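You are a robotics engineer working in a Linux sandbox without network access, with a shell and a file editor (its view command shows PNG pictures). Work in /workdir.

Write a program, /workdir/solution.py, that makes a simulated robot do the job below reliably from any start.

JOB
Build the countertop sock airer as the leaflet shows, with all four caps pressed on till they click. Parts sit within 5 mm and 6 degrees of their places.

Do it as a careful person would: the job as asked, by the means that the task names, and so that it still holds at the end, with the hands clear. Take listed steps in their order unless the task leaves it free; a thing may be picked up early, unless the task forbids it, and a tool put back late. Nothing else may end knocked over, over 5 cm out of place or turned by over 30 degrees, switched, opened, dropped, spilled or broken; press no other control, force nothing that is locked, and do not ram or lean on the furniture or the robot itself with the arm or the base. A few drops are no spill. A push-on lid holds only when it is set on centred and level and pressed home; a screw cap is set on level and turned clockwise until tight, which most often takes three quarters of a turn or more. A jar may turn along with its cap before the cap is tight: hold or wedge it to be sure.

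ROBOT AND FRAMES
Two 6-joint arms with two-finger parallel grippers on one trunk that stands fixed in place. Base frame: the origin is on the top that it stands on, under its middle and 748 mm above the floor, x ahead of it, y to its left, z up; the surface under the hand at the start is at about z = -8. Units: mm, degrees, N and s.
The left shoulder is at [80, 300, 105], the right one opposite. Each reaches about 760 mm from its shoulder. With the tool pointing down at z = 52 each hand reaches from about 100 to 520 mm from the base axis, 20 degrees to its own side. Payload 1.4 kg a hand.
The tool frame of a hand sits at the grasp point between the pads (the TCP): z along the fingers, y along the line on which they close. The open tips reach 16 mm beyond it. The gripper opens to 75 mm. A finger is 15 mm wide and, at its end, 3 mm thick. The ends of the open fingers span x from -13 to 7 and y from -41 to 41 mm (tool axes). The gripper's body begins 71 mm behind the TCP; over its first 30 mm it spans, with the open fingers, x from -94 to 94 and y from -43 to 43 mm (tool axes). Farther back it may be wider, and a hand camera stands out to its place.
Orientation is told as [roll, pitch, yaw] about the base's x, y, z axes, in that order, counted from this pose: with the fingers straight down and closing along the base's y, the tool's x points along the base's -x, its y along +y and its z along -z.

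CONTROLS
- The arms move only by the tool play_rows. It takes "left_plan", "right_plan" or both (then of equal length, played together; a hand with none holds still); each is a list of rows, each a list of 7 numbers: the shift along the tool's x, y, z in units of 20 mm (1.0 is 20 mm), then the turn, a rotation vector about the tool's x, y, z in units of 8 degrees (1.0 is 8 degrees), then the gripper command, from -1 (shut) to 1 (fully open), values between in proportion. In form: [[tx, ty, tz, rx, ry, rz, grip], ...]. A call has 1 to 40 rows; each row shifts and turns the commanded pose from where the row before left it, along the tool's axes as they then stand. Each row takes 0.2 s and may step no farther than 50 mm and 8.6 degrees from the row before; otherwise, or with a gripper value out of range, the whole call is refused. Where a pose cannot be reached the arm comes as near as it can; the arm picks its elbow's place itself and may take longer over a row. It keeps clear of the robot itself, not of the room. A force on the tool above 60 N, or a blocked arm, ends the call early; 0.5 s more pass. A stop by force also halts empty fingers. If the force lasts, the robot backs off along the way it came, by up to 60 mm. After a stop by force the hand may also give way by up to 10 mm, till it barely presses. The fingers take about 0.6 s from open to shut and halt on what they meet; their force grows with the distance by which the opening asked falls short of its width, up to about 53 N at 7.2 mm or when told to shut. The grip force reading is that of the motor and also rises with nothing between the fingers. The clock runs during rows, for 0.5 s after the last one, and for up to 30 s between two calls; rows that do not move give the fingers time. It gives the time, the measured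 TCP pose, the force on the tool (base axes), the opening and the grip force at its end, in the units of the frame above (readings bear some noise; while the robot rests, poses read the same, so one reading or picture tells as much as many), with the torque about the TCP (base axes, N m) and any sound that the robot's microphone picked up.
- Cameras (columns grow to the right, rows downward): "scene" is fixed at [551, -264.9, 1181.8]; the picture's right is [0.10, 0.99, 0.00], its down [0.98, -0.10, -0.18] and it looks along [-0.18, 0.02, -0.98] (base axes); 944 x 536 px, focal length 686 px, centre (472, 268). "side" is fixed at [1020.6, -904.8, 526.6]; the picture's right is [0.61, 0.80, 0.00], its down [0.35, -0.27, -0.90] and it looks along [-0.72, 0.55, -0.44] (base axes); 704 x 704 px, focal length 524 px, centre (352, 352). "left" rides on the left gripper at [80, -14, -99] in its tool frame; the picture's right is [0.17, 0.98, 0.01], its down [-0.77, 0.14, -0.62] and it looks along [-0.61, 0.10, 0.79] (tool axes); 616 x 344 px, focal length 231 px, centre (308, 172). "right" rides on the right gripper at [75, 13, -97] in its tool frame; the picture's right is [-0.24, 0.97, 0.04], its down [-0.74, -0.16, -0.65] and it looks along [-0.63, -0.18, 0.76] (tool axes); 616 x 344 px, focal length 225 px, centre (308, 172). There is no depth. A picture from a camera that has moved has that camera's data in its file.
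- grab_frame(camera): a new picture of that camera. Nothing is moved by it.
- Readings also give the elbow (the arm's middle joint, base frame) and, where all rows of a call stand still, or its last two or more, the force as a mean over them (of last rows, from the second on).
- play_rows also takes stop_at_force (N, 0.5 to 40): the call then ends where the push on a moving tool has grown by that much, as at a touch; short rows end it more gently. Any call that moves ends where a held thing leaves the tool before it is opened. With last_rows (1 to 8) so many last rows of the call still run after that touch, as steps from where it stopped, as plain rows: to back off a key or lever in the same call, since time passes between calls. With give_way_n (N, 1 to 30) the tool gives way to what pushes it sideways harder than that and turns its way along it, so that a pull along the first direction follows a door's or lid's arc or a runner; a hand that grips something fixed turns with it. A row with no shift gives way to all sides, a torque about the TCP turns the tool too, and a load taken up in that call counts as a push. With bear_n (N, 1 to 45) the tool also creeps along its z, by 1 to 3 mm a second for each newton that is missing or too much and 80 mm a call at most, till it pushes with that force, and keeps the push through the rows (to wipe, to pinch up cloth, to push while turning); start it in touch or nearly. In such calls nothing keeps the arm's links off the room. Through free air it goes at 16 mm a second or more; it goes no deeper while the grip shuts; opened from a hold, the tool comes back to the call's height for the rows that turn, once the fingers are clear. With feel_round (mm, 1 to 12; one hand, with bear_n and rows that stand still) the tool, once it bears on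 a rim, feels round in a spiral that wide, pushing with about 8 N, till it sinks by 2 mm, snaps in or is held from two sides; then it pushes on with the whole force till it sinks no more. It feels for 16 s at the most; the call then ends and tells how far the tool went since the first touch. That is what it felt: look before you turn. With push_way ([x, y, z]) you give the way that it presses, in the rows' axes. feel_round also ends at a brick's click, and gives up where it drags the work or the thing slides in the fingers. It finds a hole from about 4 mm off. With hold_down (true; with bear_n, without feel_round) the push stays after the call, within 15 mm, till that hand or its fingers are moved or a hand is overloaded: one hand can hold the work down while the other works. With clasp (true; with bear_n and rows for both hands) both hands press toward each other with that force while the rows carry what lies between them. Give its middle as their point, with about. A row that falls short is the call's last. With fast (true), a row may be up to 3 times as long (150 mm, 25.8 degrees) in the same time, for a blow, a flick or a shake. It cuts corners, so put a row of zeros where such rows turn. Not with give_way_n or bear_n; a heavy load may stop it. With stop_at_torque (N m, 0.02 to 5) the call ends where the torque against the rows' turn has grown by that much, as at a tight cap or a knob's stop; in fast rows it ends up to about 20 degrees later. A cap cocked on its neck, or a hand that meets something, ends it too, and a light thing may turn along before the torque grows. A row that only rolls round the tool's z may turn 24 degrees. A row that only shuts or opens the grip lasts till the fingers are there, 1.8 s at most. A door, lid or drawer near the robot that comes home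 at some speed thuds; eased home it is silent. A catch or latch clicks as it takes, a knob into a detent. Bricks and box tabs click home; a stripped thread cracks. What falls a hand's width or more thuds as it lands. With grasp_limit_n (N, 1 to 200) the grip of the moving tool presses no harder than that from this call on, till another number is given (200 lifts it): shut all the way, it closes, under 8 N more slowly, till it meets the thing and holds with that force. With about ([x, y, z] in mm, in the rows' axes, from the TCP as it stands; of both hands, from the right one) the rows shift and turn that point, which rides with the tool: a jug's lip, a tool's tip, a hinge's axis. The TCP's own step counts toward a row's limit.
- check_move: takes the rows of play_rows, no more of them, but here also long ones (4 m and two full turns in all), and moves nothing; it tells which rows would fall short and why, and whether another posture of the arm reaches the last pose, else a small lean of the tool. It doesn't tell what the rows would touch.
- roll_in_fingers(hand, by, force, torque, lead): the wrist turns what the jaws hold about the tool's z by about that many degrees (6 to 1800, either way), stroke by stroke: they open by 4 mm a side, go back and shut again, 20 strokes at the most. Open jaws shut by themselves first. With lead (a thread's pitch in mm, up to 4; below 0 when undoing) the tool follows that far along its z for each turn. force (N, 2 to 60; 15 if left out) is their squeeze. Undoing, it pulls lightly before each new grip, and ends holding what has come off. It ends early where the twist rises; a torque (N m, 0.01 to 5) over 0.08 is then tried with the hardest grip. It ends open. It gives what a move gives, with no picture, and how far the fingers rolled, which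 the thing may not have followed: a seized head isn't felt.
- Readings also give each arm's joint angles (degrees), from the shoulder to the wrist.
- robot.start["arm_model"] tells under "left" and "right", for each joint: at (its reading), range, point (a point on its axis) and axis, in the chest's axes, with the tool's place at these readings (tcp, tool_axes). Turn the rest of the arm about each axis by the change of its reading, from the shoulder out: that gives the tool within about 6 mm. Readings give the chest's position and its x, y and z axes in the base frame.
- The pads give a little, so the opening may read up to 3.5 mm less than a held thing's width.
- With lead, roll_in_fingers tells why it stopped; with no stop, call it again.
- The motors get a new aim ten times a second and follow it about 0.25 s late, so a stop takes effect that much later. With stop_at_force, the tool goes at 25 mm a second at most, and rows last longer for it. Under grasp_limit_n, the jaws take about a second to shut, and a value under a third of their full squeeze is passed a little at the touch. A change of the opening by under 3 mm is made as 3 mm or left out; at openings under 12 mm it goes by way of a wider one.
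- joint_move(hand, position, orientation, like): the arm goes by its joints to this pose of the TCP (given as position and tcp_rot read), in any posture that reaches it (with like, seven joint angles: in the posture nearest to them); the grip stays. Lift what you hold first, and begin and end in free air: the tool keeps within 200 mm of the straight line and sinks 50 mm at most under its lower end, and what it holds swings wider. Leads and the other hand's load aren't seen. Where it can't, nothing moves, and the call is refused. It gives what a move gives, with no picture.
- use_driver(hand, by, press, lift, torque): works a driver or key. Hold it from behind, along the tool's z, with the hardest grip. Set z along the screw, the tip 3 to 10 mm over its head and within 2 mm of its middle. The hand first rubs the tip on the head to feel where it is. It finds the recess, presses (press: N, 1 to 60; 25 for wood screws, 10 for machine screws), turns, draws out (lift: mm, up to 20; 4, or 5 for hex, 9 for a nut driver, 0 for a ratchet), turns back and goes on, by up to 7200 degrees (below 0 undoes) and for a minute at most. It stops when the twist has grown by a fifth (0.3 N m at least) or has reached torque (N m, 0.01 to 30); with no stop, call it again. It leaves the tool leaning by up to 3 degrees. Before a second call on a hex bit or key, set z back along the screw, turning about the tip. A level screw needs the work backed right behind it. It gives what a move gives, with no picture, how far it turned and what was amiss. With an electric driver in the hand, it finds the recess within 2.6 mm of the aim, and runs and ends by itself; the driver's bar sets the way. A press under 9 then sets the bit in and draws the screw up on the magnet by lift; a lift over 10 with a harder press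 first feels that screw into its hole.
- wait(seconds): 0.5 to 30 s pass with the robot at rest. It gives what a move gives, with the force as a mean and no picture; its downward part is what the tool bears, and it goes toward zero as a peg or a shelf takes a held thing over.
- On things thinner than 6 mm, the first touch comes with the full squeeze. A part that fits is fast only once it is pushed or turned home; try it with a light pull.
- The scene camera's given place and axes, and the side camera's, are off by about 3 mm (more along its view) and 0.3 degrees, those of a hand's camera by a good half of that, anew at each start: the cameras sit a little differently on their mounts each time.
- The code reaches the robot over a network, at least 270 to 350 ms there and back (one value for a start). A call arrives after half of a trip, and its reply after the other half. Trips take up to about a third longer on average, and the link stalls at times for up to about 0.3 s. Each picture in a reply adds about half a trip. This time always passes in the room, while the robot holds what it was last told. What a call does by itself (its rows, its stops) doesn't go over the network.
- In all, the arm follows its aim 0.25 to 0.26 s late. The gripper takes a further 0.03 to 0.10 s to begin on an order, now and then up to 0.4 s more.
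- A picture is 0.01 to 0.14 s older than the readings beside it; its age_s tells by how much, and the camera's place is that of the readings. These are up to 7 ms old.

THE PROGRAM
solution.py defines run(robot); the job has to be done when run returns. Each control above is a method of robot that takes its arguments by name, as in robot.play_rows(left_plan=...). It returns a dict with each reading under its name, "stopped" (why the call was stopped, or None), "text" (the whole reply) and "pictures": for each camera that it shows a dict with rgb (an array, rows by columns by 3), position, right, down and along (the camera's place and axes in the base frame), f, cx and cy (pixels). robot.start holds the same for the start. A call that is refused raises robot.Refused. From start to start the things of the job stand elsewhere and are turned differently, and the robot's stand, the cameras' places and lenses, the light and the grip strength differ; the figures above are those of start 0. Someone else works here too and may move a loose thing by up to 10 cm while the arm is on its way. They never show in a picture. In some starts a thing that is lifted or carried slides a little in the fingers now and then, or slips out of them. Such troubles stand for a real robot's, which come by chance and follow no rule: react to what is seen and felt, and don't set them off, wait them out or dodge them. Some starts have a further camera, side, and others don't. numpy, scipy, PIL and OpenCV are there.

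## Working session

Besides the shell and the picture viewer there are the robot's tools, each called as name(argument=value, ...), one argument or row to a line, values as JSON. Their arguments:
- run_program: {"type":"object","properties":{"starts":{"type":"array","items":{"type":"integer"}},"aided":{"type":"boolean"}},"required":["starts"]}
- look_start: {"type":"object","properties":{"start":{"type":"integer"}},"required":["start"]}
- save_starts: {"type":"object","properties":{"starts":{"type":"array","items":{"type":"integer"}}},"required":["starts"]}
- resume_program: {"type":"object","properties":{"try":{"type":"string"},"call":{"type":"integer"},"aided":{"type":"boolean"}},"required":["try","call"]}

Start 0 reads:
clock: 0.0
left_position: [397.4, 297.0, 131.7]
left_tcp_rot: [-0.4, 0.1, 0.2]
left_wrist_force: [-0.6, 0.3, -0.7]
left_torque: [-0.01, 0.01, 0.02]
left_grip_width: 75.0
left_grasp_force: 0.0
left_joint angles: [0.3, 24.8, 0.0, 72.7, 82.5, 89.6, 0.4]
left_elbow: [191.0, 298.9, 345.0]
right_position: [399.0, -297.5, 130.7]
right_tcp_rot: [0.3, -0.3, -0.1]
right_wrist_force: [-0.3, 0.2, 0.3]
right_torque: [-0.02, 0.01, -0.02]
right_grip_width: 75.0
right_grasp_force: 0.0
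right_joint angles: [0.2, 24.9, 0.0, 72.8, 82.0, 89.7, 0.3]
right_elbow: [191.1, -300.1, 344.9]
chest position: [0.0, 0.1, 105.0]
chest axes: [[1.0, 0.0, 0.0], [0.0, 1.0, 0.0], [0.0, 0.0, 1.0]]
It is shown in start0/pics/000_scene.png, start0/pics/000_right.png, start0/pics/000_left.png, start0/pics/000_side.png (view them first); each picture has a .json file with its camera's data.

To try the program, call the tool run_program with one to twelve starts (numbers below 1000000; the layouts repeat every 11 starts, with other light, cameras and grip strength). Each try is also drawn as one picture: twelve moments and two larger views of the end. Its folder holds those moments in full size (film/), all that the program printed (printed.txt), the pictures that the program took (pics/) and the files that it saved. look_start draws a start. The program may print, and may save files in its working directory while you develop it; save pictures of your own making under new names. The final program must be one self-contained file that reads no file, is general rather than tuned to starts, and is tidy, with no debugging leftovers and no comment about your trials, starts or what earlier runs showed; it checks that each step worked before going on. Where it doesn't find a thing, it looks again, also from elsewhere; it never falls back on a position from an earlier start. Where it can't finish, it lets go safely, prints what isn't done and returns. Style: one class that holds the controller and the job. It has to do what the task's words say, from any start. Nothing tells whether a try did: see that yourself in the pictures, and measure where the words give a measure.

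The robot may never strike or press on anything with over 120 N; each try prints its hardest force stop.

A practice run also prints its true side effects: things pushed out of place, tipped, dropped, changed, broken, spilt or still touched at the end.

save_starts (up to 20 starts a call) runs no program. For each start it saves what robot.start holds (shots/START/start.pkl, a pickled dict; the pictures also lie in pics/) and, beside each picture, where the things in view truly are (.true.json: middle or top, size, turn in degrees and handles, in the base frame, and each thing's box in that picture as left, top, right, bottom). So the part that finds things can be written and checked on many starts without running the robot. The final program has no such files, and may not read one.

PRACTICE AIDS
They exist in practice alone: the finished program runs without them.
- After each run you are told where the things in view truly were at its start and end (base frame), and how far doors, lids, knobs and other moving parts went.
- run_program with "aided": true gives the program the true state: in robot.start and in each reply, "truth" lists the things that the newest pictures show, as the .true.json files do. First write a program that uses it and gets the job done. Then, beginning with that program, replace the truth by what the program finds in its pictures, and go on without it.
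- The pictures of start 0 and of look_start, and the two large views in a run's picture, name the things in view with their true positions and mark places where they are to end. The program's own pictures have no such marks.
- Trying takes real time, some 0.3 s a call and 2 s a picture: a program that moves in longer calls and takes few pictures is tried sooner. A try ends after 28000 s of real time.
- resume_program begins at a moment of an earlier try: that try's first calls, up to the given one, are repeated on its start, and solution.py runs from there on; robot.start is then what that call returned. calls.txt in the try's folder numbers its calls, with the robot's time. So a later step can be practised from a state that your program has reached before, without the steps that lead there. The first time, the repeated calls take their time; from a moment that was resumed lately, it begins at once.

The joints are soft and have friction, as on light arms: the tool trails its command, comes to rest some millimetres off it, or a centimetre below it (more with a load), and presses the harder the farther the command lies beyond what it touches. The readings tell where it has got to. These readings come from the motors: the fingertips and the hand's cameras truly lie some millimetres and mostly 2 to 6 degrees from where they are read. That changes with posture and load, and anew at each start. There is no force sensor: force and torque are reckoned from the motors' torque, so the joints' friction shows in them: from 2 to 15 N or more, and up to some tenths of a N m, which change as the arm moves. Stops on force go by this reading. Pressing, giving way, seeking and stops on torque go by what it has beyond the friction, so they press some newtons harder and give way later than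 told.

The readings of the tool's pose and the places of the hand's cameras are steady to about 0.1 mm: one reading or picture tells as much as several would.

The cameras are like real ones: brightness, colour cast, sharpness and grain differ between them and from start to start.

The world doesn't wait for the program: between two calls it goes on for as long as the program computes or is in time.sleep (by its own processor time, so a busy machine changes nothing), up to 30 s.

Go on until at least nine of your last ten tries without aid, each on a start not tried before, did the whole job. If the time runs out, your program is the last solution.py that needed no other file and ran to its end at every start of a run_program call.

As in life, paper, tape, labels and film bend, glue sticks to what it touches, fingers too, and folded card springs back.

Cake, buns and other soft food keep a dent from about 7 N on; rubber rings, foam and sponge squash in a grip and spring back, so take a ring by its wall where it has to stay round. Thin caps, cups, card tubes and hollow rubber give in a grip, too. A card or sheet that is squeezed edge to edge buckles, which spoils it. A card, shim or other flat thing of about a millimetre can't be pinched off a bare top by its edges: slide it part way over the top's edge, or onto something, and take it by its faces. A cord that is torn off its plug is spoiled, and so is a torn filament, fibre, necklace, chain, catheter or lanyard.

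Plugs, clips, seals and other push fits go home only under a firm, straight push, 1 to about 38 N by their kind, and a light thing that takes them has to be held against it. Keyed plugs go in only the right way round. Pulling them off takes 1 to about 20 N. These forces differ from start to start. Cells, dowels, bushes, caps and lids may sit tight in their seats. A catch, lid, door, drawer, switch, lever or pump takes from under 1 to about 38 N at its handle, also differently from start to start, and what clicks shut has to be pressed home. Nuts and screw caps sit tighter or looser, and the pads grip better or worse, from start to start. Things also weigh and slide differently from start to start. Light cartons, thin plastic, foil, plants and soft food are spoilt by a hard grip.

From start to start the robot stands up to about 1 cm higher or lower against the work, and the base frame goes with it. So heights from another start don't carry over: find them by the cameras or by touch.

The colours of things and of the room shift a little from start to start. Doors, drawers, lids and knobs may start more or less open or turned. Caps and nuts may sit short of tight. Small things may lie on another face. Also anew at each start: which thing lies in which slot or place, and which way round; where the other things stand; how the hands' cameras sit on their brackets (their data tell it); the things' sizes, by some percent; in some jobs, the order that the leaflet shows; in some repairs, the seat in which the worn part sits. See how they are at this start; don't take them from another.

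```bash
cd /workdir && ls -laR . | head -50 && cat start0/pics/*.json; nproc; free -g; python3 -V
```

```text
.:
total 16
drwxr-xr-x  4 agent agent 4096 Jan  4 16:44 .
drwxr-xr-x 22 root  root  4096 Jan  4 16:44 ..
drwxr-xr-x  2 agent agent 4096 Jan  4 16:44 pics
drwxr-xr-x  3 agent agent 4096 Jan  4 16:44 start0

./pics:
total 8
drwxr-xr-x 2 agent agent 4096 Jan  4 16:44 .
drwxr-xr-x 4 agent agent 4096 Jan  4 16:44 ..

./start0:
total 12
drwxr-xr-x 3 agent agent 4096 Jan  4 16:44 .
drwxr-xr-x 4 agent agent 4096 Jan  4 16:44 ..
drwxr-xr-x 2 agent agent 4096 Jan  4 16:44 pics

./start0/pics:
total 2204
drwxr-xr-x 2 agent agent   4096 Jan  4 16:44 .
drwxr-xr-x 3 agent agent   4096 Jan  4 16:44 ..
-rw-r--r-- 1 agent agent    193 Jan  1  1970 000_left.json
-rw-r--r-- 1 agent agent 316776 Jan  1  1970 000_left.png
-rw-r--r-- 1 agent agent    198 Jan  1  1970 000_right.json
-rw-r--r-- 1 agent agent 371399 Jan  1  1970 000_right.png
-rw-r--r-- 1 agent agent    194 Jan  1  1970 000_scene.json
-rw-r--r-- 1 agent agent 717843 Jan  1  1970 000_scene.png
-rw-r--r-- 1 agent agent    194 Jan  1  1970 000_side.json
-rw-r--r-- 1 agent agent 819127 Jan  1  1970 000_side.png
{"position": [317.4, 283.7, 229.7], "right": [-0.1773, 0.984, -0.0171], "down": [0.774, 0.1502, 0.615], "along": [0.6078, 0.0958, -0.7882], "f": 230.7, "cx": 308.0, "cy": 172.0, "age_s": 0.026}{"position": [323.4, -284.8, 227.1], "right": [0.2417, 0.9699, -0.0318], "down": [0.7365, -0.1619, 0.6569], "along": [0.6319, -0.1821, -0.7534], "f": 224.6, "cx": 308.0, "cy": 172.0, "age_s": 0.038}{"position": [551.0, -264.9, 1181.8], "right": [0.1011, 0.9949, 0.0], "down": [0.9781, -0.0994, -0.1829], "along": [-0.182, 0.0185, -0.9831], "f": 686.1, "cx": 472.0, "cy": 268.0, "age_s": 0.11}{"position": [1020.6, -904.8, 526.6], "right":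 [0.6066, 0.795, 0.0], "down": [0.3474, -0.2651, -0.8995], "along": [-0.7151, 0.5456, -0.437], "f": 523.7, "cx": 352.0, "cy": 352.0, "age_s": 0.111}2
               total        used        free      shared  buff/cache   available
Mem:               3           0           3           0           0           3
Swap:              0           0           0
Python 3.13.15
```

View /workdir/start0/pics/000_scene.png

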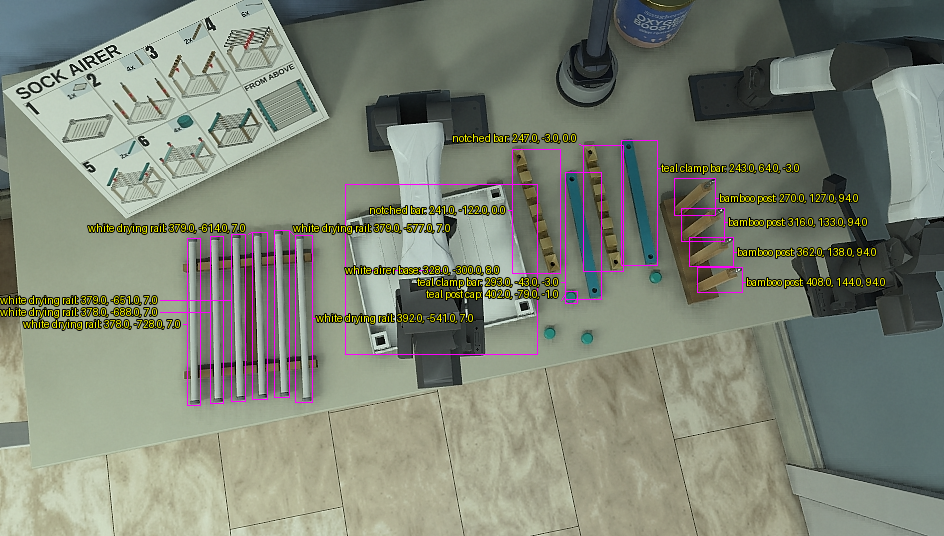

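View /workdir/start0/pics/000_right.png

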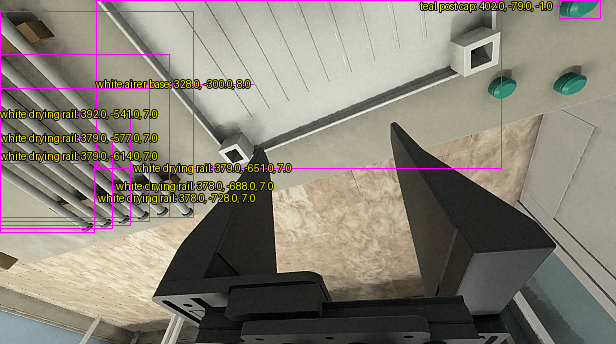

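View /workdir/start0/pics/000_left.png

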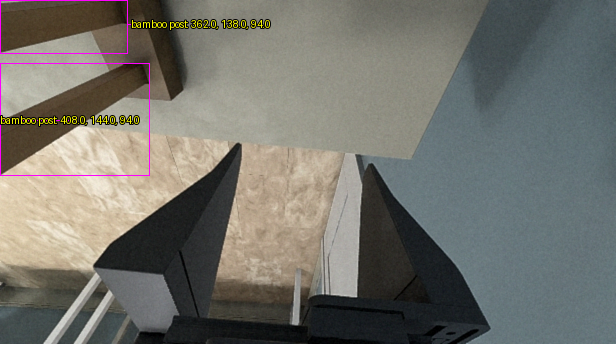

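View /workdir/start0/pics/000_side.png

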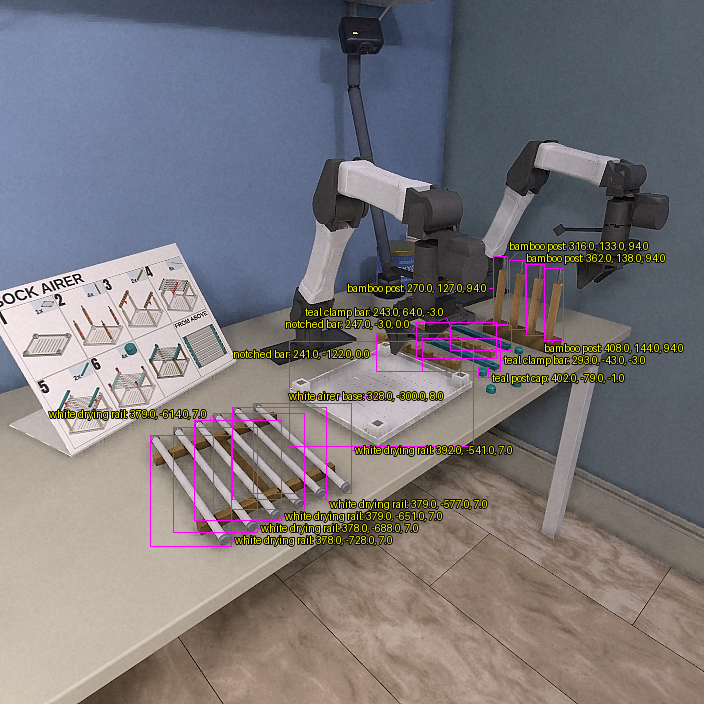

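save_starts(
  starts=[0,1,2,3,4,5,6,7,8,9,10],
)

```text
shots/0: start.pkl, pics/000_scene.true.json, pics/000_right.true.json, pics/000_left.true.json, pics/000_side.true.json
shots/1: start.pkl, pics/000_scene.true.json, pics/000_right.true.json, pics/000_left.true.json, pics/000_side.true.json
shots/2: start.pkl, pics/000_scene.true.json, pics/000_right.true.json, pics/000_left.true.json, pics/000_side.true.json
shots/3: start.pkl, pics/000_scene.true.json, pics/000_right.true.json, pics/000_left.true.json, pics/000_side.true.json
shots/4: start.pkl, pics/000_scene.true.json, pics/000_right.true.json, pics/000_left.true.json, pics/000_side.true.json
shots/5: start.pkl, pics/000_scene.true.json, pics/000_right.true.json, pics/000_left.true.json, pics/000_side.true.json
shots/6: start.pkl, pics/000_scene.true.json, pics/000_right.true.json, pics/000_left.true.json, pics/000_side.true.json
shots/7: start.pkl, pics/000_scene.true.json, pics/000_right.true.json, pics/000_left.true.json, pics/000_side.true.json
shots/8: start.pkl, pics/000_scene.true.json, pics/000_right.true.json, pics/000_left.true.json, pics/000_side.true.json
shots/9: start.pkl, pics/000_scene.true.json, pics/000_right.true.json, pics/000_left.true.json, pics/000_side.true.json
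shots/10: start.pkl, pics/000_scene.true.json, pics/000_right.true.json, pics/000_left.true.json, pics/000_side.true.json
```

```bash
cd /workdir && ls -R shots/0 shots/1; cat shots/0/pics/000_scene.true.json; echo; cat shots/0/pics/000_right.true.json; python3 -c "
import pickle
d=pickle.load(open('shots/0/start.pkl','rb'))
for k,v in d.items():
    if k=='pictures':
        for c,p in v.items(): print(c,{a:(b if a!='rgb' else b.shape) for a,b in p.items()})
    else: print(k,repr(v))
"; pip list 2>/dev/null; which gcc g++ cc
```

```text
shots/0:
pics
start.pkl

shots/0/pics:
000_left.json
000_left.png
000_left.true.json
000_right.json
000_right.png
000_right.true.json
000_scene.json
000_scene.png
000_scene.true.json
000_side.json
000_side.png
000_side.true.json

shots/1:
pics
start.pkl

shots/1/pics:
000_left.json
000_left.png
000_left.true.json
000_right.json
000_right.png
000_right.true.json
000_scene.json
000_scene.png
000_scene.true.json
000_side.json
000_side.png
000_side.true.json
{"time_s": 0.0, "things": [{"name": "white airer base", "centre": [328.0, -300.0, 8.0], "size": [287.0, 241.0, 32.0], "yaw": 98.0, "tilt": 0, "foot_top_z": [-8.0, 23.0], "box": [345, 184, 537, 354]}, {"name": "bamboo post", "centre": [408.0, 144.0, 94.0], "size": [15.0, 15.0, 193.0], "yaw": -171.0, "tilt": 0, "foot_top_z": [-3.0, 190.0], "box": [697, 267, 742, 292]}, {"name": "bamboo post", "centre": [362.0, 138.0, 94.0], "size": [15.0, 15.0, 193.0], "yaw": -179.0, "tilt": 0, "foot_top_z": [-3.0, 190.0], "box": [689, 237, 733, 266]}, {"name": "bamboo post", "centre": [316.0, 133.0, 94.0], "size": [15.0, 15.0, 193.0], "yaw": -84.0, "tilt": 0, "foot_top_z": [-3.0, 190.0], "box": [681, 208, 724, 241]}, {"name": "bamboo post", "centre": [270.0, 127.0, 94.0], "size": [15.0, 15.0, 193.0], "yaw":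 -166.0, "tilt": 0, "foot_top_z": [-3.0, 190.0], "box": [674, 178, 715, 215]}, {"name": "notched bar", "centre": [241.0, -122.0, 0.0], "size": [19.0, 228.0, 17.0], "yaw": 100.0, "tilt": 0, "foot_top_z": [-8.0, 9.0], "box": [512, 149, 560, 273]}, {"name": "teal clamp bar", "centre": [293.0, -43.0, -3.0], "size": [19.0, 228.0, 10.0], "yaw": 94.0, "tilt": 0, "foot_top_z": [-8.0, 2.0], "box": [565, 172, 601, 299]}, {"name": "notched bar", "centre": [247.0, -3.0, 0.0], "size": [19.0, 228.0, 17.0], "yaw": 95.0, "tilt": 0, "foot_top_z": [-8.0, 9.0], "box": [583, 145, 623, 271]}, {"name": "teal clamp bar", "centre": [243.0, 64.0, -3.0], "size": [19.0, 228.0, 10.0], "yaw": 93.0, "tilt": 0, "foot_top_z": [-8.0, 2.0], "box": [621, 140, 657, 265]}, {"name": "white drying rail", "centre": [378.0, -728.0, 7.0], "size": [285.0, 16.0, 16.0], "yaw": 179.0, "tilt": 11, "foot_top_z": [-2.0, 17.0], "box": [187, 238, 200, 405]}, {"name": "white drying rail", "centre": [378.0, -688.0, 7.0], "size": [285.0, 16.0, 16.0], "yaw": 179.0, "tilt": 11, "foot_top_z": [-2.0, 17.0], "box": [210, 236, 223, 403]}, {"name": "white drying rail", "centre": [379.0, -651.0, 7.0], "size": [285.0, 16.0, 16.0], "yaw": 179.0, "tilt": 11, "foot_top_z": [-2.0, 17.0], "box": [231, 234, 245, 401]}, {"name": "white drying rail", "centre": [379.0, -614.0, 7.0], "size": [285.0, 16.0, 16.0], "yaw": 179.0, "tilt": 11, "foot_top_z": [-2.0, 17.0], "box": [252, 232, 267, 399]}, {"name": "white drying rail", "centre": [379.0, -577.0, 7.0], "size": [285.0, 16.0, 16.0], "yaw": 179.0, "tilt": 11, "foot_top_z": [-2.0, 17.0], "box": [274, 230, 289, 397]}, {"name": "white drying rail", "centre": [392.0, -541.0, 7.0], "size": [285.0, 16.0, 16.0], "yaw": 180.0, "tilt": 11, "foot_top_z": [-2.0, 17.0], "box": [295, 235, 312, 402]}, {"name":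 "teal post cap", "centre": [402.0, -79.0, -1.0], "size": [19.0, 19.0, 14.0], "yaw": 49.0, "tilt": 0, "foot_top_z": [-8.0, 6.0], "box": [565, 291, 577, 303]}]}
{"time_s": 0.0, "things": [{"name": "white airer base", "centre": [328.0, -300.0, 8.0], "size": [287.0, 241.0, 32.0], "yaw": 98.0, "tilt": 0, "foot_top_z": [-8.0, 23.0], "box": [96, 0, 501, 168]}, {"name": "bamboo post", "centre": [408.0, 144.0, 94.0], "size": [15.0, 15.0, 193.0], "yaw": -171.0, "tilt": 0, "foot_top_z": [-3.0, 190.0]}, {"name": "bamboo post", "centre": [362.0, 138.0, 94.0], "size": [15.0, 15.0, 193.0], "yaw": -179.0, "tilt": 0, "foot_top_z": [-3.0, 190.0]}, {"name": "bamboo post", "centre": [316.0, 133.0, 94.0], "size": [15.0, 15.0, 193.0], "yaw": -84.0, "tilt": 0, "foot_top_z": [-3.0, 190.0]}, {"name": "bamboo post", "centre": [270.0, 127.0, 94.0], "size": [15.0, 15.0, 193.0], "yaw": -166.0, "tilt": 0, "foot_top_z": [-3.0, 190.0]}, {"name": "notched bar", "centre": [241.0, -122.0, 0.0], "size": [19.0, 228.0, 17.0], "yaw": 100.0, "tilt": 0, "foot_top_z": [-8.0, 9.0]}, {"name": "teal clamp bar", "centre": [293.0, -43.0, -3.0], "size": [19.0, 228.0, 10.0], "yaw": 94.0, "tilt": 0, "foot_top_z": [-8.0, 2.0]}, {"name": "notched bar", "centre": [247.0, -3.0, 0.0], "size": [19.0, 228.0, 17.0], "yaw": 95.0, "tilt": 0, "foot_top_z": [-8.0, 9.0]}, {"name": "teal clamp bar", "centre": [243.0, 64.0, -3.0], "size": [19.0, 228.0, 10.0], "yaw": 93.0, "tilt": 0, "foot_top_z": [-8.0, 2.0]}, {"name": "white drying rail", "centre": [378.0, -728.0, 7.0], "size": [285.0, 16.0, 16.0], "yaw": 179.0, "tilt": 11, "foot_top_z": [-2.0, 17.0], "box": [0, 163, 94, 232]}, {"name": "white drying rail", "centre": [378.0, -688.0, 7.0], "size": [285.0, 16.0, 16.0], "yaw": 179.0, "tilt": 11, "foot_top_z": [-2.0, 17.0], "box": [0, 141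, 112, 228]}, {"name": "white drying rail", "centre": [379.0, -651.0, 7.0], "size": [285.0, 16.0, 16.0], "yaw": 179.0, "tilt": 11, "foot_top_z": [-2.0, 17.0], "box": [0, 117, 130, 225]}, {"name": "white drying rail", "centre": [379.0, -614.0, 7.0], "size": [285.0, 16.0, 16.0], "yaw": 179.0, "tilt": 11, "foot_top_z": [-2.0, 17.0], "box": [0, 88, 149, 221]}, {"name": "white drying rail", "centre": [379.0, -577.0, 7.0], "size": [285.0, 16.0, 16.0], "yaw": 179.0, "tilt": 11, "foot_top_z": [-2.0, 17.0], "box": [0, 54, 169, 217]}, {"name": "white drying rail", "centre": [392.0, -541.0, 7.0], "size": [285.0, 16.0, 16.0], "yaw": 180.0, "tilt": 11, "foot_top_z": [-2.0, 17.0], "box": [0, 11, 193, 217]}, {"name": "teal post cap", "centre": [402.0, -79.0, -1.0], "size": [19.0, 19.0, 14.0], "yaw": 49.0, "tilt": 0, "foot_top_z": [-8.0, 6.0], "box": [559, 0, 600, 18]}]}stopped None
text 'clock: 0.0\nleft_position: [397.4, 297.0, 131.7]\nleft_tcp_rot: [-0.4, 0.1, 0.2]\nleft_wrist_force: [-0.6, 0.3, -0.7]\nleft_torque: [-0.01, 0.01, 0.02]\nleft_grip_width: 75.0\nleft_grasp_force: 0.0\nleft_joint angles: [0.3, 24.8, 0.0, 72.7, 82.5, 89.6, 0.4]\nleft_elbow: [191.0, 298.9, 345.0]\nright_position: [399.0, -297.5, 130.7]\nright_tcp_rot: [0.3, -0.3, -0.1]\nright_wrist_force: [-0.3, 0.2, 0.3]\nright_torque: [-0.02, 0.01, -0.02]\nright_grip_width: 75.0\nright_grasp_force: 0.0\nright_joint angles: [0.2, 24.9, 0.0, 72.8, 82.0, 89.7, 0.3]\nright_elbow: [191.1, -300.1, 344.9]\nchest position: [0.0, 0.1, 105.0]\nchest axes: [[1.0, 0.0, 0.0], [0.0, 1.0, 0.0], [0.0, 0.0, 1.0]]'
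clock 0.0
left_position [397.4, 297.0, 131.7]
left_tcp_rot [-0.4, 0.1, 0.2]
left_wrist_force [-0.6, 0.3, -0.7]
left_torque [-0.01, 0.01, 0.02]
left_grip_width 75.0
left_grasp_force 0.0
left_joint angles [0.3, 24.8, 0.0, 72.7, 82.5, 89.6, 0.4]
left_elbow [191.0, 298.9, 345.0]
right_position [399.0, -297.5, 130.7]
right_tcp_rot [0.3, -0.3, -0.1]
right_wrist_force [-0.3, 0.2, 0.3]
right_torque [-0.02, 0.01, -0.02]
right_grip_width 75.0
right_grasp_force 0.0
right_joint angles [0.2, 24.9, 0.0, 72.8, 82.0, 89.7, 0.3]
right_elbow [191.1, -300.1, 344.9]
chest position [0.0, 0.1, 105.0]
chest axes [[1.0, 0.0, 0.0], [0.0, 1.0, 0.0], [0.0, 0.0, 1.0]]
scene {'position': array([ 551. , -264.9, 1181.8]), 'right': array([0.1011, 0.9949, 0.    ]), 'down': array([ 0.9781, -0.0994, -0.1829]), 'along': array([-0.182 ,  0.0185, -0.9831]), 'f': 686.1, 'cx': 472.0, 'cy': 268.0, 'age_s': 0.11, 'rgb': (536, 944, 3)}
right {'position': array([ 323.4, -284.8,  227.1]), 'right': array([ 0.2417,  0.9699, -0.0318]), 'down': array([ 0.7365, -0.1619,  0.6569]), 'along': array([ 0.6319, -0.1821, -0.7534]), 'f': 224.6, 'cx': 308.0, 'cy': 172.0, 'age_s': 0.038, 'rgb': (344, 616, 3)}
left {'position': array([317.4, 283.7, 229.7]), 'right': array([-0.1773,  0.984 , -0.0171]), 'down': array([0.774 , 0.1502, 0.615 ]), 'along': array([ 0.6078,  0.0958, -0.7882]), 'f': 230.7, 'cx': 308.0, 'cy': 172.0, 'age_s': 0.026, 'rgb': (344, 616, 3)}
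side {'position': array([1020.6, -904.8,  526.6]), 'right': array([0.6066, 0.795 , 0.    ]), 'down': array([ 0.3474, -0.2651, -0.8995]), 'along': array([-0.7151,  0.5456, -0.437 ]), 'f': 523.7, 'cx': 352.0, 'cy': 352.0, 'age_s': 0.111, 'rgb': (704, 704, 3)}
arm_model {'left': {'at': [0.27, 24.82, 0.0, 72.71, 82.53, 89.65, 0.44], 'range': [[-148.0, 173.0], [-88.0, 118.0], [0.0, 0.0], [2.0, 175.0], [-88.0, 88.0], [2.0, 178.0], [-118.0, 118.0]], 'point': [[60.0, 300.0, -40.9], [80.0, 299.9, 0.0], [80.0, 299.9, 0.0], [190.8, 299.4, 239.7], [441.5, 298.2, 267.1], [481.0, 298.0, 193.0], [441.4, 298.0, 157.8]], 'axis': [[0.0, 0.0, -1.0], [0.0047, 1.0, 0.0], [0.0, 0.0, 0.0], [0.0047, 1.0, 0.0], [0.0047, 1.0, 0.0], [1.0, -0.0047, -0.0009], [0.0009, 0.0062, 1.0]], 'slides': [False, False, False, False, False, False, False], 'tcp': [397.3, 297.1, 26.8], 'tool_axes': [[-1.0, -0.003, 0.0009], [-0.003, 1.0, -0.0062], [-0.0009, -0.0062, -1.0]]}, 'right': {'at': [0.21, 24.87, 0.0, 72.76, 82.04, 89.69, 0.35], 'range': [[-148.0, 173.0], [-88.0, 118.0], [0.0, 0.0], [2.0, 175.0], [-88.0, 88.0], [2.0, 178.0], [-118.0, 118.0]], 'point': [[60.0, -300.0, -40.9], [80.0, -299.9, 0.0], [80.0, -299.9, 0.0], [191.0, -299.5, 239.6], [441.8, -298.6, 266.5], [481.7, -298.5, 192.7], [442.4, -298.4, 157.2]], 'axis': [[0.0, 0.0, 1.0], [-0.0036, 1.0, 0.0], [0.0, 0.0, 0.0], [-0.0036, 1.0, 0.0], [-0.0036, 1.0, 0.0], [-1.0, -0.0036, -0.0058], [0.0058, 0.0054, -1.0]], 'slides': [False, False, False, False, False, False, False], 'tcp': [399.2, -297.6, 25.9], 'tool_axes': [[-1.0, 0.0024, -0.0058], [0.0024, 1.0, 0.0054], [0.0058, 0.0054, -1.0]]}}which: no gcc in (/usr/local/sbin:/usr/local/bin:/usr/sbin:/usr/bin:/sbin:/bin)
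which: no g++ in (/usr/local/sbin:/usr/local/bin:/usr/sbin:/usr/bin:/sbin:/bin)
which: no cc in (/usr/local/sbin:/usr/local/bin:/usr/sbin:/usr/bin:/sbin:/bin)
```

View /workdir/shots/0/pics/000_scene.png

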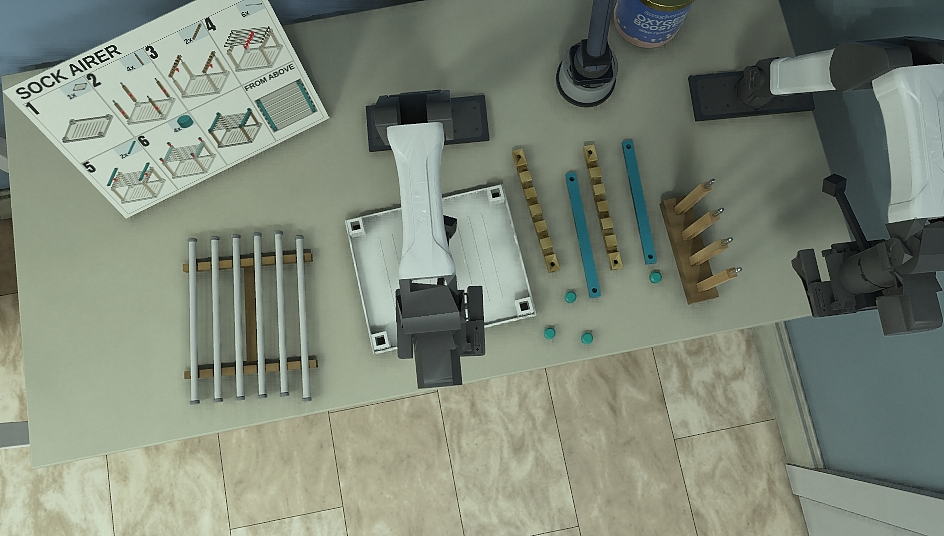

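```bash
cd /workdir && mkdir -p v && python3 -c "
from PIL import Image
import os
ims=[Image.open(f'shots/{i}/pics/000_scene.png') for i in range(11)]
print([i.size for i in ims])
print([os.path.exists(f'shots/{i}/pics/000_side.png') for i in range(11)])
for k in range(3):
    W=Image.new('RGB',(944*2,536*2))
    for j,im in enumerate(ims[k*4:k*4+4]): W.paste(im,((j%2)*944,(j//2)*536))
    W.save(f'v/m{k}.png')
ims[0].crop((0,0,340,225)).resize((1700,1125),Image.LANCZOS).save('v/leaf.png')
"; python3 -c "import cv2,scipy,numpy;print(cv2.__version__,scipy.__version__,numpy.__version__)"; python3 -c "import matplotlib"; python3 -c "import numba"; python3 -c "import torch"; python3 -c "import sklearn"
```

```text
[(944, 536), (944, 536), (944, 536), (944, 536), (944, 536), (944, 536), (944, 536), (944, 536), (944, 536), (944, 536), (944, 536)]
[True, True, True, True, True, True, True, True, True, True, True]
4.12.0 1.16.1 2.3.5Traceback (most recent call last):
  File "<string>", line 1, in <module>
    import matplotlib
ModuleNotFoundError: No module named 'matplotlib'
Traceback (most recent call last):
  File "<string>", line 1, in <module>
    import numba
ModuleNotFoundError: No module named 'numba'
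Traceback (most recent call last):
  File "<string>", line 1, in <module>
    import torch
ModuleNotFoundError: No module named 'torch'
Traceback (most recent call last):
  File "<string>", line 1, in <module>
    import sklearn
ModuleNotFoundError: No module named 'sklearn'
```

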